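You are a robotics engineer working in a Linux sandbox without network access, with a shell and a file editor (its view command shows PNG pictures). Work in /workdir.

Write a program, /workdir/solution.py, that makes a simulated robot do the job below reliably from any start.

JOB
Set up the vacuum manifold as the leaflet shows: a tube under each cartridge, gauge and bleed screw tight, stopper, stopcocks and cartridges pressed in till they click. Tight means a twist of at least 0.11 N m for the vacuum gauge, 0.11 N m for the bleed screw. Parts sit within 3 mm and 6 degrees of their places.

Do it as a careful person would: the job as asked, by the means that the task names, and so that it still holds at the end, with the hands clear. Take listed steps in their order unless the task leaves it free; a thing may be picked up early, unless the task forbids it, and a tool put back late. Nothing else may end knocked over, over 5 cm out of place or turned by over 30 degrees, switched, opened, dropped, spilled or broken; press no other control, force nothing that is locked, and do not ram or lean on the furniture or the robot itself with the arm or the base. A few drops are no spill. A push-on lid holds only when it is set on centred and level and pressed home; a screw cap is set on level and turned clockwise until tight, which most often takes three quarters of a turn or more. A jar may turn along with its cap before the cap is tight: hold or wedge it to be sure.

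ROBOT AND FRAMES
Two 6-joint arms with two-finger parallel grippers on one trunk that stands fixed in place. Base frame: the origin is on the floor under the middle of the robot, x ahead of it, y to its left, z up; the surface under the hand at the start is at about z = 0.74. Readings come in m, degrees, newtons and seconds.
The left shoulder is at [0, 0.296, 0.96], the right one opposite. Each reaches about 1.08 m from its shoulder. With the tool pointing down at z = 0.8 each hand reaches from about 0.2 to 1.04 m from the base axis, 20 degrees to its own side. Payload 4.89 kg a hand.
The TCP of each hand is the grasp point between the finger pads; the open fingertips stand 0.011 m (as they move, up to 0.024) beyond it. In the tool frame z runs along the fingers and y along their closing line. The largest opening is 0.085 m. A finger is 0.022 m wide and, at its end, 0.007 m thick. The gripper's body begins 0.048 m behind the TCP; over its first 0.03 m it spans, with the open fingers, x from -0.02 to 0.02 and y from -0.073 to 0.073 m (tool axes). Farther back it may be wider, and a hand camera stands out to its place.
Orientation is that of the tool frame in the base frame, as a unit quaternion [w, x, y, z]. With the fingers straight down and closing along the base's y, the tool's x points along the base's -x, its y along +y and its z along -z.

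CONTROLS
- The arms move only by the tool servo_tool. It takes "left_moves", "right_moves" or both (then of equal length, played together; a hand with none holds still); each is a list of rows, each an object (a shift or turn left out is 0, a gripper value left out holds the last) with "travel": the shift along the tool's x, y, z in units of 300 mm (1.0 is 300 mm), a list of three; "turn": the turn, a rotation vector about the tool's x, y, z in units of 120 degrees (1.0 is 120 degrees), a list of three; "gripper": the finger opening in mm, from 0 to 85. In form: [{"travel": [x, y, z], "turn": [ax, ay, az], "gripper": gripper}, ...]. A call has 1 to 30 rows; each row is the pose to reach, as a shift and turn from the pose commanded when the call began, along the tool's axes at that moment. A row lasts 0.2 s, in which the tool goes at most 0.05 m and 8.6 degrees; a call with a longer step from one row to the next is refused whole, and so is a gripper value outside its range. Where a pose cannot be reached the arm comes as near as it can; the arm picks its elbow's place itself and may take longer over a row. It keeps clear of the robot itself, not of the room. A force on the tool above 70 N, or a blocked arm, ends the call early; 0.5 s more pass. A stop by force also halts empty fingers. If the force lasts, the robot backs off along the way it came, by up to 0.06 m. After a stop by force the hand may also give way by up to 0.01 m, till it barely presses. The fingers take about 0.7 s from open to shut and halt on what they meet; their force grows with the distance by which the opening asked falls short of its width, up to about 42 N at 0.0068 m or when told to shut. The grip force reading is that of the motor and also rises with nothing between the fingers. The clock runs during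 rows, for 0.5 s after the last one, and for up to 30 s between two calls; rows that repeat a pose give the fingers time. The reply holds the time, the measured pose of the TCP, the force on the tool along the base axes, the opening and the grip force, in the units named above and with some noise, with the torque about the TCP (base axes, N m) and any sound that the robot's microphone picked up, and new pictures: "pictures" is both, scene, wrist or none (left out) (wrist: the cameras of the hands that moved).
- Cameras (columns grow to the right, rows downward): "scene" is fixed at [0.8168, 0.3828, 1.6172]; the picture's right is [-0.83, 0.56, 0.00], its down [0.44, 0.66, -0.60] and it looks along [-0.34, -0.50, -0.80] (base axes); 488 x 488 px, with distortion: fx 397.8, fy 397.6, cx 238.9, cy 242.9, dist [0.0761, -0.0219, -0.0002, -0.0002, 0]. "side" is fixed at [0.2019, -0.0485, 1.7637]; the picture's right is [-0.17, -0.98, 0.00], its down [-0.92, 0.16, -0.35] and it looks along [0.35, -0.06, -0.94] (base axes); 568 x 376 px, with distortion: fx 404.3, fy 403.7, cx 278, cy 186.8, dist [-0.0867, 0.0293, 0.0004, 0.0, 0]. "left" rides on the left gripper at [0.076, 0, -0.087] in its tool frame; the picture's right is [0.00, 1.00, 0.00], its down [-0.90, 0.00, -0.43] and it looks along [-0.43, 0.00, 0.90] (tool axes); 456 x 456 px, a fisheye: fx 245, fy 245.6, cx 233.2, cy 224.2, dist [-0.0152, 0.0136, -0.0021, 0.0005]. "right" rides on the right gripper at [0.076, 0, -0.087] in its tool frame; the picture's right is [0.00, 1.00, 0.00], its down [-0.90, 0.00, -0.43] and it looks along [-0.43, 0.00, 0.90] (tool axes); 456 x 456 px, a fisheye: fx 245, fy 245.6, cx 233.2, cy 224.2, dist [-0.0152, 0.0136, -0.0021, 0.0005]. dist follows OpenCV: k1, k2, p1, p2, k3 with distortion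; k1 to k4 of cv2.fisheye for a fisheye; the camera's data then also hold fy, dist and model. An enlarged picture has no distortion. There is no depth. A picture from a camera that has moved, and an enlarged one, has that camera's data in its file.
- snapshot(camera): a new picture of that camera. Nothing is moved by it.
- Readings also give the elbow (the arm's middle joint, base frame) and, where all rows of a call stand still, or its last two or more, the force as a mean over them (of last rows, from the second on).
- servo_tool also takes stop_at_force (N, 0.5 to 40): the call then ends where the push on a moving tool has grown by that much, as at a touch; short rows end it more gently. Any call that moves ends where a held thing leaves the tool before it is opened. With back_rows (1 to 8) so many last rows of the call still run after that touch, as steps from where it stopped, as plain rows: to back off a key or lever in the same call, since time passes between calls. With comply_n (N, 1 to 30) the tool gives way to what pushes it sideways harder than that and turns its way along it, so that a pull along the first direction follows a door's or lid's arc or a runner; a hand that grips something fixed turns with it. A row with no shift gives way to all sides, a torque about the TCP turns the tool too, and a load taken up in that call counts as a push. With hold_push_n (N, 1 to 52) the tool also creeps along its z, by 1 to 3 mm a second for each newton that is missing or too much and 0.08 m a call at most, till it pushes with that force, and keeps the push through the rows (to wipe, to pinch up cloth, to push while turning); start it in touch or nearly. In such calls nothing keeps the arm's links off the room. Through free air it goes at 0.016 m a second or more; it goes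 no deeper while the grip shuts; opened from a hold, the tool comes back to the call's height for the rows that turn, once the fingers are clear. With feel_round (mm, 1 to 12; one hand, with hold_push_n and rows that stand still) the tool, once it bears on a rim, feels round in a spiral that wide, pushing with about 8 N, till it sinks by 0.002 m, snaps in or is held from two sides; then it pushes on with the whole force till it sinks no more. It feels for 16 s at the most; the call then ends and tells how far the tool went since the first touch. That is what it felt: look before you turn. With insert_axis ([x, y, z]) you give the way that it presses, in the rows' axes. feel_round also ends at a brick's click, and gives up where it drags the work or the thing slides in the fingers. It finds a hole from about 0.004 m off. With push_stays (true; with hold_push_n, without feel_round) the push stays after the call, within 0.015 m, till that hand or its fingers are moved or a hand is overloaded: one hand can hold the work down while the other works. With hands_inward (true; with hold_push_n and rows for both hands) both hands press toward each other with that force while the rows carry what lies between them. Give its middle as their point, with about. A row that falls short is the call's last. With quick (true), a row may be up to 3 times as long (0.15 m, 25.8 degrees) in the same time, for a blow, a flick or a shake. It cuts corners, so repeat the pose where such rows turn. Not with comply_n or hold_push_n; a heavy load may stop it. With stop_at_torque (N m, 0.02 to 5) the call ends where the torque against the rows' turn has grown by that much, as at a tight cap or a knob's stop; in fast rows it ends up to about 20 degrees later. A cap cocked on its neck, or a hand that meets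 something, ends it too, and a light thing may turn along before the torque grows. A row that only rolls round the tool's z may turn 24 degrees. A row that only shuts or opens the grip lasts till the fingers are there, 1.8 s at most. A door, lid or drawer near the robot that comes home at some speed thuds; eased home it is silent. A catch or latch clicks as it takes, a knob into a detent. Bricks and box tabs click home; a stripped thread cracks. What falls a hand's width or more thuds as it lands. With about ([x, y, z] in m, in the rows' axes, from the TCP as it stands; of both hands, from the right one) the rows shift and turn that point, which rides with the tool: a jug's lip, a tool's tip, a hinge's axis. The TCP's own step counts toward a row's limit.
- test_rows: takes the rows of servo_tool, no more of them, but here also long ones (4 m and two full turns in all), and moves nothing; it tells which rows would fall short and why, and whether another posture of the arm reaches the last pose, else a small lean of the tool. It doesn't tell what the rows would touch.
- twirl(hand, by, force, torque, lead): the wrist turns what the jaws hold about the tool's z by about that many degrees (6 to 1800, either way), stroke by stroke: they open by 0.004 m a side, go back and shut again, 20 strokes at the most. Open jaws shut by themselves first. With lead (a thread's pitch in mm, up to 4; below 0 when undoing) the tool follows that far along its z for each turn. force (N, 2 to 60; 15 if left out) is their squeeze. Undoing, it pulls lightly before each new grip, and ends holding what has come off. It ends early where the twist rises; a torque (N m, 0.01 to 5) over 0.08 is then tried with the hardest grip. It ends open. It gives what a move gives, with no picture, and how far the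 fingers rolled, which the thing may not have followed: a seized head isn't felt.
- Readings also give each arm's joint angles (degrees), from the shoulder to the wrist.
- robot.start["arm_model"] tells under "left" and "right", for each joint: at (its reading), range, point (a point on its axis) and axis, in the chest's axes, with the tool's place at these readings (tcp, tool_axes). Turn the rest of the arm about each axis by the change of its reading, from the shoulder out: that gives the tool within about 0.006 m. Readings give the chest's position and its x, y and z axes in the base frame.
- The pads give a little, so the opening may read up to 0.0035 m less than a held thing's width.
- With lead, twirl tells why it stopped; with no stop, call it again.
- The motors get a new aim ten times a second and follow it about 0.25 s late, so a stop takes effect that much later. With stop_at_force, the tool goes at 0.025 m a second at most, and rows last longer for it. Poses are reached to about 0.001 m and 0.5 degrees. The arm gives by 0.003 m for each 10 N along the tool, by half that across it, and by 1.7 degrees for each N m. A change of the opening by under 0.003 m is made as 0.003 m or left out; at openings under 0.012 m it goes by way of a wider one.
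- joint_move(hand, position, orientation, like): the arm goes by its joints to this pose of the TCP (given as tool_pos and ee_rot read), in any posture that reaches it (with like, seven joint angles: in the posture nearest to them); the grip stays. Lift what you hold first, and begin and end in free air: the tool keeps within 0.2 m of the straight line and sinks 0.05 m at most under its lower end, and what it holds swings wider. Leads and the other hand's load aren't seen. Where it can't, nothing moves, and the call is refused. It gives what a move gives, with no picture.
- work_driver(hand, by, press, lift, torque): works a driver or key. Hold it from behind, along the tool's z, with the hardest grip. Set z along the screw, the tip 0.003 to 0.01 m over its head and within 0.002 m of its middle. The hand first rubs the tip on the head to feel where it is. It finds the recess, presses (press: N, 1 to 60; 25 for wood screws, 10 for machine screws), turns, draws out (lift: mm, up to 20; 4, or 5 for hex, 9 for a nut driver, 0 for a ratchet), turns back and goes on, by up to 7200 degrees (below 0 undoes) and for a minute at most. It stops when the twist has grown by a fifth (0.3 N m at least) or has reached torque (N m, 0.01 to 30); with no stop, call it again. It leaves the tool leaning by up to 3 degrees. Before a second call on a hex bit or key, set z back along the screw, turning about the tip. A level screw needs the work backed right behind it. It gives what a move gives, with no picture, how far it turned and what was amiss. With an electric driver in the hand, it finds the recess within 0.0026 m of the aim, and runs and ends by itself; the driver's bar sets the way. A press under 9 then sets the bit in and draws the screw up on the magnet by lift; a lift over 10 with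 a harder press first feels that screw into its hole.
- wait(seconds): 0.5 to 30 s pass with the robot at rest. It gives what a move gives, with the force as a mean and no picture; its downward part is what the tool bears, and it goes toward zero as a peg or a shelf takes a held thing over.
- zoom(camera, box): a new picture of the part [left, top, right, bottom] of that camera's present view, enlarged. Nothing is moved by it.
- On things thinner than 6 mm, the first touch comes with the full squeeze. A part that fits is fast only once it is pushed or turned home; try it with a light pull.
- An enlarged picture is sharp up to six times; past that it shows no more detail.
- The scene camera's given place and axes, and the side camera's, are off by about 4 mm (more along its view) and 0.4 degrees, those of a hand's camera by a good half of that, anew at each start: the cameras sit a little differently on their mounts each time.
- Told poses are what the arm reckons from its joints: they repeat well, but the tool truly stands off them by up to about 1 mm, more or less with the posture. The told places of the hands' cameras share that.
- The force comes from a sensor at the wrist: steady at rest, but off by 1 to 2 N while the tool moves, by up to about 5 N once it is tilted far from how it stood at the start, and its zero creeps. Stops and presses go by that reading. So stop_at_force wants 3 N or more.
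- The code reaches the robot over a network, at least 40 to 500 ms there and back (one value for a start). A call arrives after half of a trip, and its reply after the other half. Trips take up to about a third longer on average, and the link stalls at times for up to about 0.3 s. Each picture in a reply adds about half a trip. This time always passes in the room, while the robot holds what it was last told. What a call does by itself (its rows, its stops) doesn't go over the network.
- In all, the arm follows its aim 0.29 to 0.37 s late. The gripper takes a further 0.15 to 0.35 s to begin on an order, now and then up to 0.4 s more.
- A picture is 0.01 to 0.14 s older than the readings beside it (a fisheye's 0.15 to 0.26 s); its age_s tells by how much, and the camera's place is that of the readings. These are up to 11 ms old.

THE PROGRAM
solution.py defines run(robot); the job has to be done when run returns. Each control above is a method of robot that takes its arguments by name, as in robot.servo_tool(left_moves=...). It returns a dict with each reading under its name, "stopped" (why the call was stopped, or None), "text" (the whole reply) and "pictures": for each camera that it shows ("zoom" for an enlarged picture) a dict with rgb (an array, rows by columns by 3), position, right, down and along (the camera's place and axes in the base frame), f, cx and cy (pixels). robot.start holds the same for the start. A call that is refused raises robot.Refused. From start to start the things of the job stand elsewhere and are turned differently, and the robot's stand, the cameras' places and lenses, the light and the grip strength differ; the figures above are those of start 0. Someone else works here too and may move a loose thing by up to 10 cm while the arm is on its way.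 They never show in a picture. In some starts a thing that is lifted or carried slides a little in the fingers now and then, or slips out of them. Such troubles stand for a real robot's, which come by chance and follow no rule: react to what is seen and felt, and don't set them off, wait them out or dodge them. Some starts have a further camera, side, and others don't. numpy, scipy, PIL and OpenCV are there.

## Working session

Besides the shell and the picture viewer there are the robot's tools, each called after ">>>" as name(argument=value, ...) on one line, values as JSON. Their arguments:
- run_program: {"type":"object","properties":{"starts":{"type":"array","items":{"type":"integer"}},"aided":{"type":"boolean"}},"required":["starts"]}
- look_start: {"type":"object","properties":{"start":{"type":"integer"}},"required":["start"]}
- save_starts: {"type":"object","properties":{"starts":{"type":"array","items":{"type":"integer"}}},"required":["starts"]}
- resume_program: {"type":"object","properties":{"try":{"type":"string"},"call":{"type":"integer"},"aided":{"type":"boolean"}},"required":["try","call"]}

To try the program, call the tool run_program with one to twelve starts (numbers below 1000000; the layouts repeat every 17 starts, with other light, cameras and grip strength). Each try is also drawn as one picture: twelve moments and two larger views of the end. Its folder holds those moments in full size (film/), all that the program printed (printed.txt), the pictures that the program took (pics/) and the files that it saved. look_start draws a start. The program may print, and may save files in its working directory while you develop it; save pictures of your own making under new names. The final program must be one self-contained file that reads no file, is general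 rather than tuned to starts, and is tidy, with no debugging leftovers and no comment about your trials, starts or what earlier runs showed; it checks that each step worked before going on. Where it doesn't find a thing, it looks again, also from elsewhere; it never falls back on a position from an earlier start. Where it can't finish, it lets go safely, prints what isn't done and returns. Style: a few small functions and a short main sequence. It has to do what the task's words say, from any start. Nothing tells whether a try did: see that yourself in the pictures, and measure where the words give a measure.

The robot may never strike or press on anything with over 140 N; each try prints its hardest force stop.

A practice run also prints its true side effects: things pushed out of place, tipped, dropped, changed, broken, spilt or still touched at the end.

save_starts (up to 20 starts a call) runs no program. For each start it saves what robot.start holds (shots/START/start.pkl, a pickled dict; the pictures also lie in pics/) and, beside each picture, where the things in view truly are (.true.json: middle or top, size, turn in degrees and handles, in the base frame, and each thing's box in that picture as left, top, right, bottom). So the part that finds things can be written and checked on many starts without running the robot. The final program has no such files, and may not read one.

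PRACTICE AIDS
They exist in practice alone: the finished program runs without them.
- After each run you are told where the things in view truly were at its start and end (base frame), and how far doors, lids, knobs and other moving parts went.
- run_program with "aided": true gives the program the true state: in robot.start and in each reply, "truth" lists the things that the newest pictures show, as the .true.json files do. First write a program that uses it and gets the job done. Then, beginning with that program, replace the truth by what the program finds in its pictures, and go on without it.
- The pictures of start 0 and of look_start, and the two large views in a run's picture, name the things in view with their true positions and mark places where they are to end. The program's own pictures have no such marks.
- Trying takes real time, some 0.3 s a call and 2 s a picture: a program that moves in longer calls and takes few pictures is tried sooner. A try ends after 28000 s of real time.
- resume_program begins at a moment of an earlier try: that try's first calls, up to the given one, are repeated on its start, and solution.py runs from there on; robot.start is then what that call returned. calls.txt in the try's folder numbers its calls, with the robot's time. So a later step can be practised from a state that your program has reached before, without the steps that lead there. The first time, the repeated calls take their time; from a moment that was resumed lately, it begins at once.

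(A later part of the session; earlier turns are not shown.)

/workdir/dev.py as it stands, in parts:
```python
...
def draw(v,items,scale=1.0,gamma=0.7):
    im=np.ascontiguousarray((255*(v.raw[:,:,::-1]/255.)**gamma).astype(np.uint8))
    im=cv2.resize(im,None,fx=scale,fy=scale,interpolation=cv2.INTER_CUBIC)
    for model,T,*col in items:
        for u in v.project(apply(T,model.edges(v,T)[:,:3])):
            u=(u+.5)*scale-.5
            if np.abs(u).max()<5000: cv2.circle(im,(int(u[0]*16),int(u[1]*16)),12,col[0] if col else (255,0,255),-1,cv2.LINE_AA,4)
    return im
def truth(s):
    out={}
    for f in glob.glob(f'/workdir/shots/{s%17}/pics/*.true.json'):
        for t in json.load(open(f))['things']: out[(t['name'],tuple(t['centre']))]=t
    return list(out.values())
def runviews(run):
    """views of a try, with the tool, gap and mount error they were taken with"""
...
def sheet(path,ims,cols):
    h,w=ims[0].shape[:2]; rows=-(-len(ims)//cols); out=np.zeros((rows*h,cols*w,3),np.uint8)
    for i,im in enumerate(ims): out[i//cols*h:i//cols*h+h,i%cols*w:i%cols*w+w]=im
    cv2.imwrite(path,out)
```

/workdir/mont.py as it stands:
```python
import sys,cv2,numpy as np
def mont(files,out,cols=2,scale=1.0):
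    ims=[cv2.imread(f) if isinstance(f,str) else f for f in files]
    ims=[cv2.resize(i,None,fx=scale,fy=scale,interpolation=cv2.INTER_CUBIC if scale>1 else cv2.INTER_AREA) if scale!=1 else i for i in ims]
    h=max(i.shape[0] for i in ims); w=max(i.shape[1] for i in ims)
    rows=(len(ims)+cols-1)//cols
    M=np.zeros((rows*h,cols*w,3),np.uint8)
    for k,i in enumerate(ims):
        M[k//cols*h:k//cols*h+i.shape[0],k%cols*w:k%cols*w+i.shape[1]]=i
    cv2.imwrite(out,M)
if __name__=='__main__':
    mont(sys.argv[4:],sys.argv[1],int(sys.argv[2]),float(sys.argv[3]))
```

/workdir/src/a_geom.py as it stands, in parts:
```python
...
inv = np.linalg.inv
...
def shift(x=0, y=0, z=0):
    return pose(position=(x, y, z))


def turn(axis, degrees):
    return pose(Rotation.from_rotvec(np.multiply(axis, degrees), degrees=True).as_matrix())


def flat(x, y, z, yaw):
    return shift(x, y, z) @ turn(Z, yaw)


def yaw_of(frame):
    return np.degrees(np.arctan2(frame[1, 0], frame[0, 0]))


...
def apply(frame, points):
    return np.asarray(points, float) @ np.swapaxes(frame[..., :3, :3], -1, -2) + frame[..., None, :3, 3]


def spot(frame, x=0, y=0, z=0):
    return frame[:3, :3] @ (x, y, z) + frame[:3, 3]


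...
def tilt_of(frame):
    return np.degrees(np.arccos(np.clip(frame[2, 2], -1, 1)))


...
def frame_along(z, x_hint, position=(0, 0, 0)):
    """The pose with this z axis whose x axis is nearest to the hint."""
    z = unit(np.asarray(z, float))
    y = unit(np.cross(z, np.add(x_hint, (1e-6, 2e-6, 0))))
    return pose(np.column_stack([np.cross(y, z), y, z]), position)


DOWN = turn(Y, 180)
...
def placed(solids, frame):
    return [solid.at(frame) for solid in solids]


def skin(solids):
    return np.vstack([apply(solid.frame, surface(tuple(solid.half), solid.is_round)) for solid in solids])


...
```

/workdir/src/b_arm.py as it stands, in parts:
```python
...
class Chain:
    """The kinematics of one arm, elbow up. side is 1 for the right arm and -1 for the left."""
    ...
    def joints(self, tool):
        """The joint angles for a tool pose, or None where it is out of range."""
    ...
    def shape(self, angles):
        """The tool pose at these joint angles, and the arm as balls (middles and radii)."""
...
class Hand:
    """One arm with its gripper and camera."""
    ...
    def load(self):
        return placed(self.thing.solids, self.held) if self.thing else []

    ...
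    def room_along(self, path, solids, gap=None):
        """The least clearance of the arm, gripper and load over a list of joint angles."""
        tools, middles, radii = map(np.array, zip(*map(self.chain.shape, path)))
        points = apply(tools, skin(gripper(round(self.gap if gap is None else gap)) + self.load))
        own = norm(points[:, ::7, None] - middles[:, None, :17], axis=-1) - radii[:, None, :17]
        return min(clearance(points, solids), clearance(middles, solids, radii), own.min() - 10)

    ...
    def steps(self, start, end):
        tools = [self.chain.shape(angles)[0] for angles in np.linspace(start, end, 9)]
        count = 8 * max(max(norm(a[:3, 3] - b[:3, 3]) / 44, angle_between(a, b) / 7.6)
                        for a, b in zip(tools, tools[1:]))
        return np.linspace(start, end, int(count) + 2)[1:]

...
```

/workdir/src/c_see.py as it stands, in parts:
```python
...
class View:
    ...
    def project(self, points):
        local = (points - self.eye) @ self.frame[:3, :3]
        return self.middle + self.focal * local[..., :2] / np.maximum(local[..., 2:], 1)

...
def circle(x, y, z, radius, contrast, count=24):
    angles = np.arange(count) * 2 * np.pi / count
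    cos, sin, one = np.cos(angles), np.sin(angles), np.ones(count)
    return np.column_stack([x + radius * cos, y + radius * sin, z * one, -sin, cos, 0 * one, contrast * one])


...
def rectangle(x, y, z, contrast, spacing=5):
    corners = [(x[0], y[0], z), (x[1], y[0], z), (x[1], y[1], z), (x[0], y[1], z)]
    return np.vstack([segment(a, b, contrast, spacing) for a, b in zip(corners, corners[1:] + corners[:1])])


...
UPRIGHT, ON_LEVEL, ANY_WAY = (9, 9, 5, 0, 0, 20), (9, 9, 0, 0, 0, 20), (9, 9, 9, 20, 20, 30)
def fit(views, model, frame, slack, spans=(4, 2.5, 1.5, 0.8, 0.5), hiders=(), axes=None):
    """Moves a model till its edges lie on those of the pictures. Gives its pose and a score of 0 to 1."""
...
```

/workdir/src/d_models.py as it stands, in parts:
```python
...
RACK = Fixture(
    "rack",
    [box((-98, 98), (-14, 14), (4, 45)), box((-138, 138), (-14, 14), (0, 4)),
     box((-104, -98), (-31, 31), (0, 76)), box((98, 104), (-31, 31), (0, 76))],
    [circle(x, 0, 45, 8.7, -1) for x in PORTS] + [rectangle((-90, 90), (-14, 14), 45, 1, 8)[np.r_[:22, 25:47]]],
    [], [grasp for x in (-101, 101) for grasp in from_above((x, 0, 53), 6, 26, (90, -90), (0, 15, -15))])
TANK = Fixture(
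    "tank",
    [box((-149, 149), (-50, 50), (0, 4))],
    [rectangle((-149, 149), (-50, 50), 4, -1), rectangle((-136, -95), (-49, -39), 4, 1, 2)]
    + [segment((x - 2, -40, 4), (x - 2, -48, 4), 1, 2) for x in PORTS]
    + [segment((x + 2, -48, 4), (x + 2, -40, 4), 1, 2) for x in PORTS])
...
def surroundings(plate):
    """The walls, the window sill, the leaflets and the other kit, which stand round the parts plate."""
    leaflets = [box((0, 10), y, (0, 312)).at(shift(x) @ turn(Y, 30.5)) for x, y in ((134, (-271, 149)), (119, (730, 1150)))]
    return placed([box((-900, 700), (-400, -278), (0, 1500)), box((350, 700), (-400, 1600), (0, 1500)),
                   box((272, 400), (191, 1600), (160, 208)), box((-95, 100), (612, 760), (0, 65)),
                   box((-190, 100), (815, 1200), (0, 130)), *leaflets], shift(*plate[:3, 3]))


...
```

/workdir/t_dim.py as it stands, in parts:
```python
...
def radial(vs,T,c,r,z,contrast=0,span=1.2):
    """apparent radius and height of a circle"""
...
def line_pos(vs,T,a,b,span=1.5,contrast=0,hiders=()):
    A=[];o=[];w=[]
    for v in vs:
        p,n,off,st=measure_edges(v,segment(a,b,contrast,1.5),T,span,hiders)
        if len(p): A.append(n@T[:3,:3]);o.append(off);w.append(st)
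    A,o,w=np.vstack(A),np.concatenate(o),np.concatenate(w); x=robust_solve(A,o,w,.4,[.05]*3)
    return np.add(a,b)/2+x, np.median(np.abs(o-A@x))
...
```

View /workdir/v/a.png

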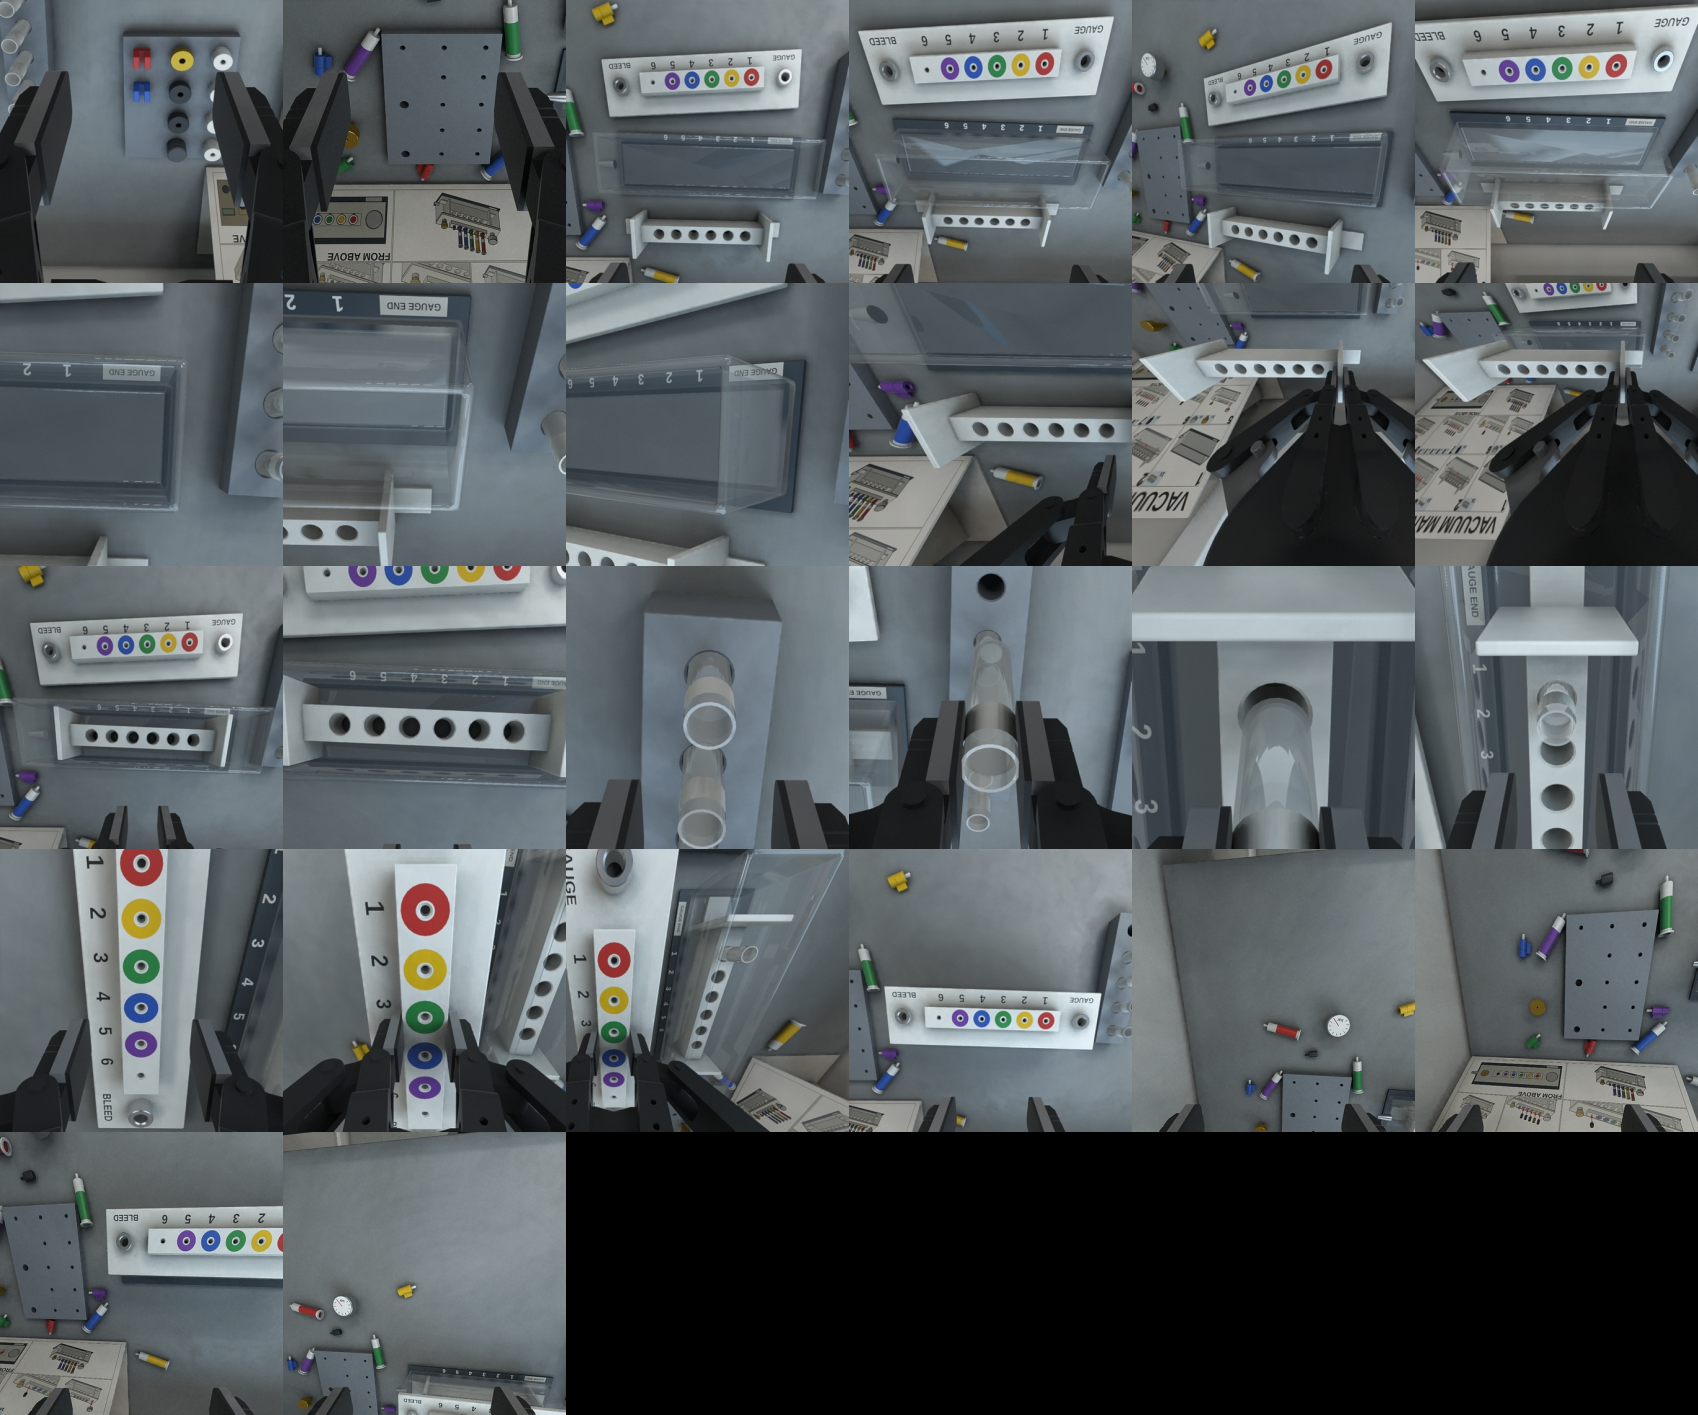

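```bash
cd /workdir && grep -h -B1 "was stopped" runs/009_start*/log.txt | cut -c1-520; grep -E "^(3[3-9]|4[0-8]) " runs/009_start4/log.txt | cut -c1-150;  grep -h "stopped in row" runs/009_start0/log.txt | head -1 | cut -c130-600; python3 - <<'EOF'
from dev import *
V=runviews('runs/009_start4'); print([v.n for v in V])
ims=[]
for v in V:
    if v.n in (38,41,43,44,42,39):
        g=RACK.tops[0]
        for g in RACK.tops[:2]:
            T=v.tool@inv(g.pose)
            if abs(yaw_of(T)+90)<20: break
        f,sc=fit([v],RACK,T,ANY_WAY); print(v.n,sc,(inv(T)@f)[:3,3],Rotation.from_matrix((inv(T)@f)[:3,:3]).as_rotvec(degrees=True))
        im=cv2.resize(v.raw[:,:,::-1],None,fx=1.8,fy=1.8,interpolation=cv2.INTER_CUBIC)
        for TT,col in ((T,(0,0,255)),(f,(0,255,0))):
            for u in v.project(np.vstack([skin(placed(RACK.solids,TT)),apply(TT,RACK.marks[:,:3])])): cv2.circle(im,tuple(int(k) for k in np.clip((u+.5)*1.8,-999,9999)),1,col,-1)
        ims.append(im[100:500])
sheet('v/a.png',ims,2)
EOF
```

```text
85 126.8s r servo moves=17 -> (418.8 -289.0 921.6 yaw -165.7 tilt 132.6) gap 85.1 F[-0.6 -0.7  0.7] T[ 0.   -0.06 -0.05] stopped in row 9 (right hand): the arm was blocked (forearm on something outside); the commanded pose is now the measured one right joints allow a turn about the tool's z of: [210.0, -130.0] | the right forearm leant on something, up to 51 N | stops so far: 1 | stopped in row 9 (right hand): the arm was blocked (forearm on something outside); the commanded pose is now the measured one
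## the right arm was stopped on its way
--
88 142.4s r servo moves=17 -> (407.3 -284.3 916.0 yaw -166.0 tilt 133.9) gap 85.3 F[ 0.1 -2.   1.2] T[ 0.08 -0.02 -0.05] stopped in row 9 (right hand): the arm was blocked; the commanded pose is now the measured one right joints allow a turn about the tool's z of: [210.0, -130.0] | the right forearm leant on something, up to 31 N | stops so far: 2, the hardest at 72 N | stopped in row 9 (right hand): the arm was blocked; the commanded pose is now the measured one
## the right arm was stopped on its way
33 47.9s l servo moves=4 -> (728.7 140.8 844.1 yaw -175.9 tilt 179.6) gap 26.0 F[ 0.1 -0.1  0.7] T[0.   0.01 0.01]  left joints allow a turn about the
34 50.3s l servo moves=8 stop_at_force=8 -> (728.8 140.8 814.4 yaw -175.9 tilt 179.6) gap 26.0 F[-0.4  0.2  0.8] T[-0.06 -0.06  0.01]  left joints all
35 52.0s l servo moves=2 -> (728.8 140.8 814.3 yaw -175.4 tilt 179.5) gap 6.0 F[-1.1  0.   1. ] T[-0.07 -0.07 -0.05]  left joints allow a turn about t
36 53.2s l wait seconds=0.5 -> (728.8 140.8 814.3 yaw -175.5 tilt 179.5) gap 6.0 F[-0.9 -0.1  0.9] T[-0.06 -0.06 -0.04]  
37 56.3s l servo moves=11 -> (727.7 141.3 944.2 yaw -175.4 tilt 179.6) gap 6.0 F[ 0.4  0.1 -2.1] T[ 0.14  0.09 -0.02]  left joints allow a turn about 
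38 58.1s l wait seconds=1 -> (727.7 141.3 944.1 yaw -175.4 tilt 179.6) gap 6.0 F[ 0.   0.3 -2.3] T[ 0.13  0.03 -0.02]  
39 zoom l f=157
40 61.0s l servo moves=8 -> (600.5 91.0 928.0 yaw 176.9 tilt 178.0) gap 6.0 F[ 0.1  0.3 -1.7] T[ 0.13  0.   -0.01]  left joints allow a turn about the
41 62.7s l wait seconds=1 -> (600.6 91.0 927.9 yaw 176.9 tilt 178.0) gap 6.0 F[ 0.3  0.2 -1.4] T[ 0.15  0.03 -0.01]  
42 zoom l f=157
43 64.6s l servo moves=3 -> (599.0 91.1 926.7 yaw 176.9 tilt 176.6) gap 6.0 F[-0.8  0.  -1.4] T[ 0.18 -0.11 -0.01]  left joints allow a turn about the
44 66.0s l servo moves=3 -> (599.3 90.4 925.7 yaw 176.9 tilt 176.6) gap 6.0 F[-0.2 -0.4 -1.8] T[ 0.24 -0.04 -0.01]  left joints allow a turn about the
45 67.5s l servo moves=3 -> (599.3 90.4 926.1 yaw 176.9 tilt 176.7) gap 6.0 F[-0.2 -0.3 -1.7] T[ 0.21 -0.04 -0.01]  left joints allow a turn about the
46 69.4s l servo moves=21 stop_at_force=6 -> (599.5 90.7 909.4 yaw 176.9 tilt 176.7) gap 6.0 F[-0.5  0.4 -0.7] T[ 0.12 -0.07  0.01] stopped in row 6 (
47 70.6s l servo moves=30 stop_at_force=5 -> (599.4 90.7 909.5 yaw 176.9 tilt 176.7) gap 6.0 F[-0.3  0.  -1.6] T[ 0.17 -0.04  0.02] stopped in row 2 (
48 71.9s l wait seconds=0.5 -> (599.4 90.7 909.6 yaw 176.9 tilt 176.7) gap 6.0 F[-0.2  0.1 -2. ] T[ 0.16 -0.04  0.02]  
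stopped in row 11 (left hand): the force on the tool changed by as much as was asked; the commanded pose now lies on the row's line, as far along as the tool got left joints allow a turn about the tool's z of: [190.0, -150.0] | stopped in row 11 (left hand): the force on the tool changed by as much as was asked; the commanded pose now lies on the row's line, as far along as the tool got
[3, 7, 11, 14, 17, 20, 23, 26, 29, 32, 39, 42, 53, 54, 57, 62, 65, 72, 77, 80, 87, 92, 105, 109, 112, 115, 118]
39 0.8532884594801678 [ 0.84  2.15 -0.43] [1.9  0.91 0.05]
42 0.7309277521833081 [ 0.4  -3.56  1.37] [-3.35  1.09  0.1 ]
```

View /workdir/v/a.png

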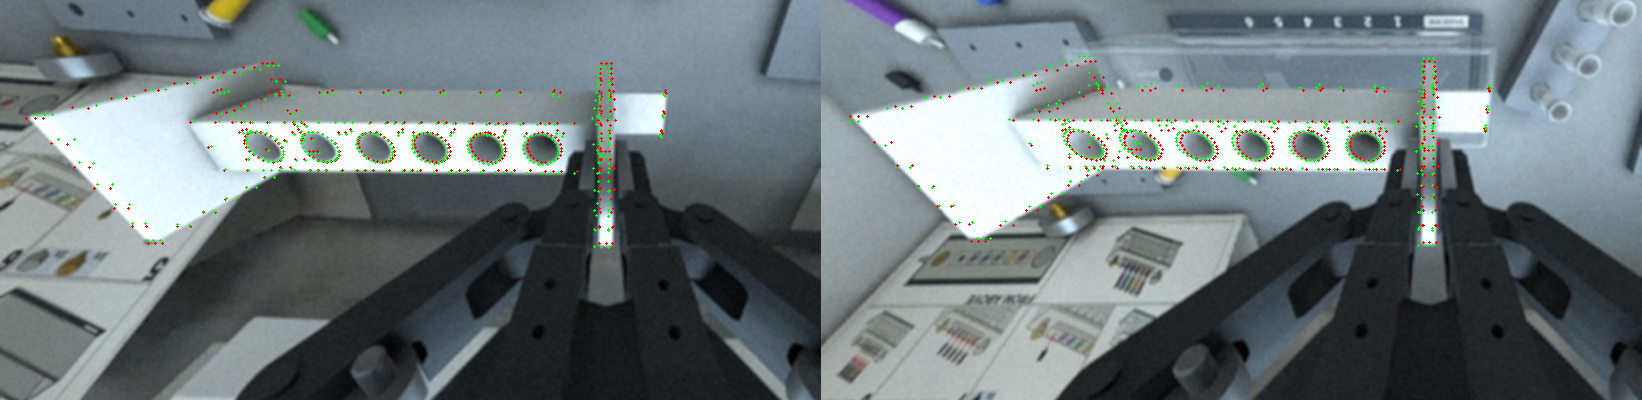

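```bash
cd /workdir && cat > t_tank.py <<'EOF'
from dev import *
from t_dim import line_pos, radial
import re
ch=Chain(1,np.add(pickle.load(open('shots/0/start.pkl','rb'))['chest position'],pickle.load(open('shots/0/start.pkl','rb'))['arm_model']['right']['point'][0])*1000)
for s in (0,4):
    run=f'runs/009_start{s}'; V=runviews(run)
    T={t['name']:t for t in pickle.load(open(run+'/truth.pkl','rb'))}
    at=lambda n:flat(*np.multiply(T[n]['centre'][:2],1000),740,T[n]['yaw'])
    vs=V[2:9] if s==0 else V[2:9]
    for v in vs: v.hand_solids=[]
    rack,sc=fit(vs[:4],RACK,at('collection rack'),UPRIGHT); print('rack',rack[:3,3],sc)
    tank,sc=fit(vs,TANK,at('manifold tank')@shift(-10),UPRIGHT); print('tank',tank[:3,3],yaw_of(tank),sc)
    for y in (-50,50): print('base side',*line_pos(vs,tank,(-140,y,4),(140,y,4),3))
    for x in (-149,149): print('base end',*line_pos(vs,tank,(x,-45,4),(x,45,4),3))
    for y in (-38,-34,34,38): print('rim',y,*line_pos(vs,tank,(-140,y,97),(-30,y,97),1.8))
    for x in (-145,-141,141,145): print('rim end',x,*line_pos(vs,tank,(x,-30,97),(x,30,97),1.8))
    for x in (-104,-98,98,104): print('rack plate top',x,*line_pos(vs[:4],rack,(x,-28,76),(x,28,76),2))
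    for y in (-14,14): print('block',y,*line_pos(vs[:4],rack,(-80,y,45),(80,y,45),2))
    print('hole',radial(vs[:4],rack,(14,0),8.7,45,-1))
    if s==0:
        ims=[]
        for v in vs[4:7]+[vs[1]]:
            im=draw(v,[(TANK,tank)],1.5,.7)
            for u in v.project(apply(tank,rectangle((-145,145),(-38,38),97,0)[:,:3])): cv2.circle(im,tuple(int(k) for k in np.clip((u+.5)*1.5,-999,9999)),1,(0,255,0),-1)
            ims.append(im)
        sheet('v/a.png',ims,2)
EOF
python3 t_tank.py; grep -A1 "^84 " runs/009_start0/log.txt | cut -c1-120; tail -n +84 runs/009_start0/calls.txt | head -3
```

```text
rack [722.1  -22.8  740.99] 0.8757561029154224
tank [614.84 -13.22 741.67] -92.22342113917914 0.5101470266287657
base side [  0.   -49.92   3.6 ] 0.9103296672054497
base side [ 0.   50.15  3.84] 0.6052928576369462
base end [-149.04    0.      4.33] 0.24802045964059352
base end [148.69   0.     3.15] 0.30165749812350284
rim -38 [-85.   -37.42  96.11] 0.5306453701970567
rim -34 [-85.   -33.7   96.68] 0.3445605304714602
rim 34 [-85.    34.42  97.48] 0.4427962217111446
rim 38 [-85.    37.51  96.59] 0.6040714196457917
rim end -145 [-145.39    0.     97.02] 1.2026086217865801
rim end -141 [-141.4     0.     97.61] 0.31912194101232116
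rim end 141 [142.39  -0.    95.14] 0.4388979616087614
rim end 145 [145.04   0.    97.53] 1.1933834632478075
rack plate top -104 [-104.4   -0.    75.7] 0.08086531073002635
rack plate top -98 [-98.85  -0.    75.77] 0.11959861271343991
rack plate top 98 [98.13  0.   75.1 ] 0.10320849608271682
rack plate top 104 [103.89   0.    75.82] 0.17720237925785612
block -14 [  0.   -13.99  45.07] 0.04889028331488997
block 14 [-0.   13.79 45.39] 0.07549482822003166
hole [ 8.37 13.94 -0.13 44.84]
rack [734.01  41.9  741.83] 0.7802381274676857
tank [592.52 -10.04 741.28] -93.41208403084468 0.4858530843675753
base side [ -0.   -49.55   3.82] 1.2239508992546155
base side [-0.   49.94  4.41] 0.4654812931738883
base end [-149.2     0.      3.71] 0.4440264612152004
base end [149.39  -0.     2.34] 0.6206605266159834
rim -38 [-85.   -37.48  96.  ] 0.5260856107896106
rim -34 [-85.   -33.53  96.77] 0.46458496883331224
rim 34 [-85.    34.01  97.26] 0.5868720385834578
rim 38 [-85.    37.28  96.37] 0.37210489137863156
rim end -145 [-145.24    0.     96.31] 0.9761903761969406
rim end -141 [-140.7     0.     97.85] 0.8284802705145566
rim end 141 [141.98  -0.    95.43] 0.4233401808074292
rim end 145 [145.63   0.    97.03] 1.1315975407536503
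rack plate top -104 [-104.12   -0.     76.85] 0.4740216135384886
rack plate top -98 [-97.96  -0.    77.37] 0.26320213253284525
rack plate top 98 [98.09  0.   74.67] 0.39837790466333056
rack plate top 104 [104.23  -0.    74.9 ] 0.13896131685953428
block -14 [  0.   -13.81  44.38] 0.06705401001243978
block 14 [-0.   13.84 45.35] 0.07532654042638437
hole [ 8.28 14.07 -0.16 44.94]
84 zoom l f=331
## held (495.2 -22.8 854.3 yaw -87.6 tilt 0.2) 0.92 [ 0.74 -1.27  0.06]
84 124.4 s zoom
85 126.8 s servo_tool
86 129.2 s servo_tool
```

View /workdir/v/a.png

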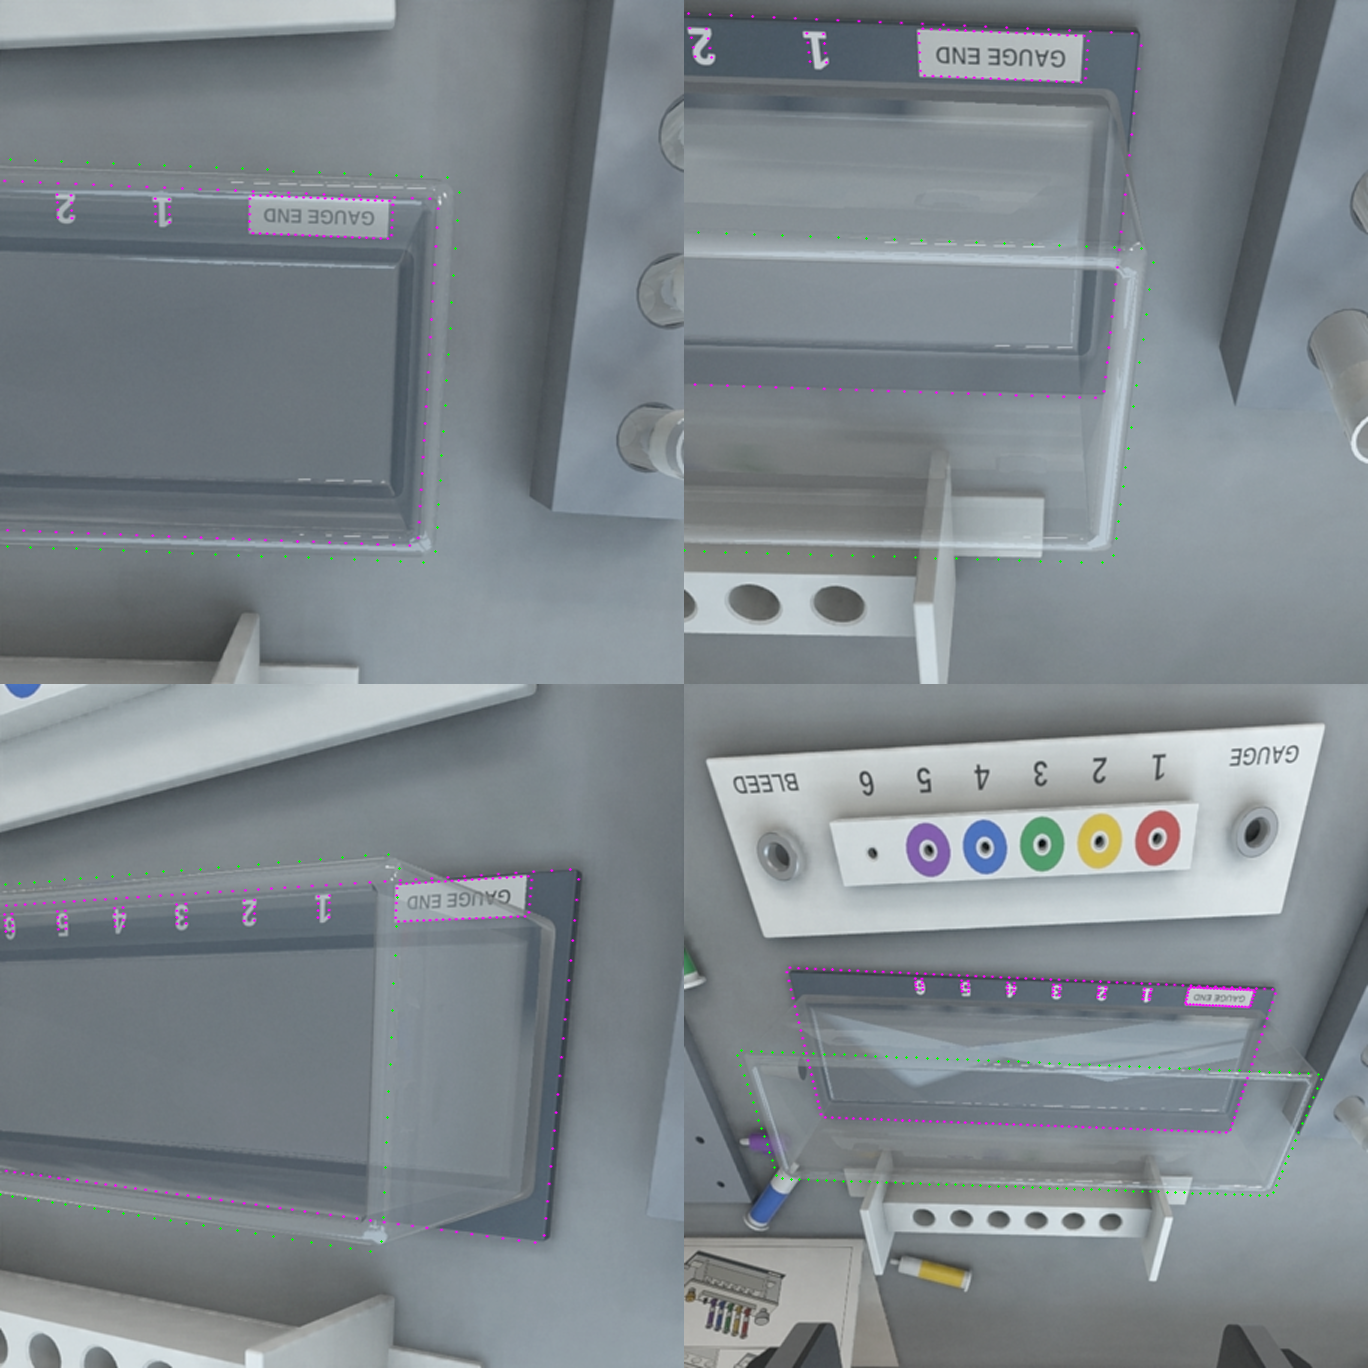

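```bash
cd /workdir && python3 - <<'EOF'
from dev import *
class Rb: start=pickle.load(open('shots/0/start.pkl','rb'))
L,R=Hand(Rb,'left'),Hand(Rb,'right'); L.other,R.other=R,L
room=surroundings(flat(636,-307,740,0))
p=spot(flat(495.2,-22.8,854.3,-87.6),120,0,0); dist=260
g=shift(*p)@frame_along((0.5,1,-.05),-X)@turn(Y,10)@shift(-76+dist*np.sin(np.radians(10)),0,87-dist*np.cos(np.radians(10)))
R.tool=shift(430,-330,1050)@DOWN
path=R.steps(R.chain.joints(R.tool),R.chain.joints(g))
for q in path:
    t,m,r=R.chain.shape(q); print(t[:3,3],'%.1f'%tilt_of(t),'%.1f'%R.room_along([q],room), m[np.argmin(m[:,1]-r)])
EOF
```

```text
[ 427.97 -324.88 1022.65] 172.9 66.9 [ 326.33 -476.13 1272.48]
[ 425.2  -319.26  998.35] 165.9 53.7 [ 337.72 -489.27 1252.29]
[ 422.3  -313.26  977.13] 158.9 40.0 [ 347.07 -503.04 1231.53]
[ 419.82 -307.06  958.91] 152.0 25.8 [ 354.35 -517.24 1210.3 ]
[ 418.24 -300.95  943.52] 145.2 11.3 [ 359.54 -531.67 1188.7 ]
[ 417.95 -295.24  930.71] 138.5 -3.1 [ 362.65 -546.14 1166.83]
[ 419.24 -290.28  920.12] 132.0 -17.5 [ 363.72 -560.45 1144.8 ]
[ 422.28 -286.43  911.36] 125.7 -31.4 [ 362.8  -574.42 1122.69]
[ 427.09 -284.05  904.  ] 119.7 -44.9 [ 359.96 -587.87 1100.61]
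[ 433.61 -283.44  897.55] 114.1 -57.6 [ 355.27 -600.63 1078.65]
[ 441.64 -284.88  891.54] 108.8 -69.5 [ 348.86 -612.55 1056.9 ]
[ 450.88 -288.53  885.49] 103.9 -80.5 [ 340.83 -623.48 1035.45]
[ 460.94 -294.51  878.95] 99.6 -90.3 [ 331.31 -633.3  1014.38]
[ 471.38 -302.81  871.51] 95.8 -98.9 [ 320.46 -641.9   993.78]
[ 481.68 -313.32  862.83] 92.7 -99.8 [ 308.42 -649.18  973.73]
```

```bash
cd /workdir
python3 - <<'EOF'
from dev import *
V=runviews('runs/009_start0')
ims=[]
for i in (14,15,16):
    v=V[i]; ims.append(draw(v,[],1.4,.7))
V=runviews('runs/009_start4')
for v in V:
    if v.n in (57,62,65): ims.append(draw(v,[],1.4,.7))
sheet('v/a.png',ims,3)
EOF
```

```text
(no output)
```

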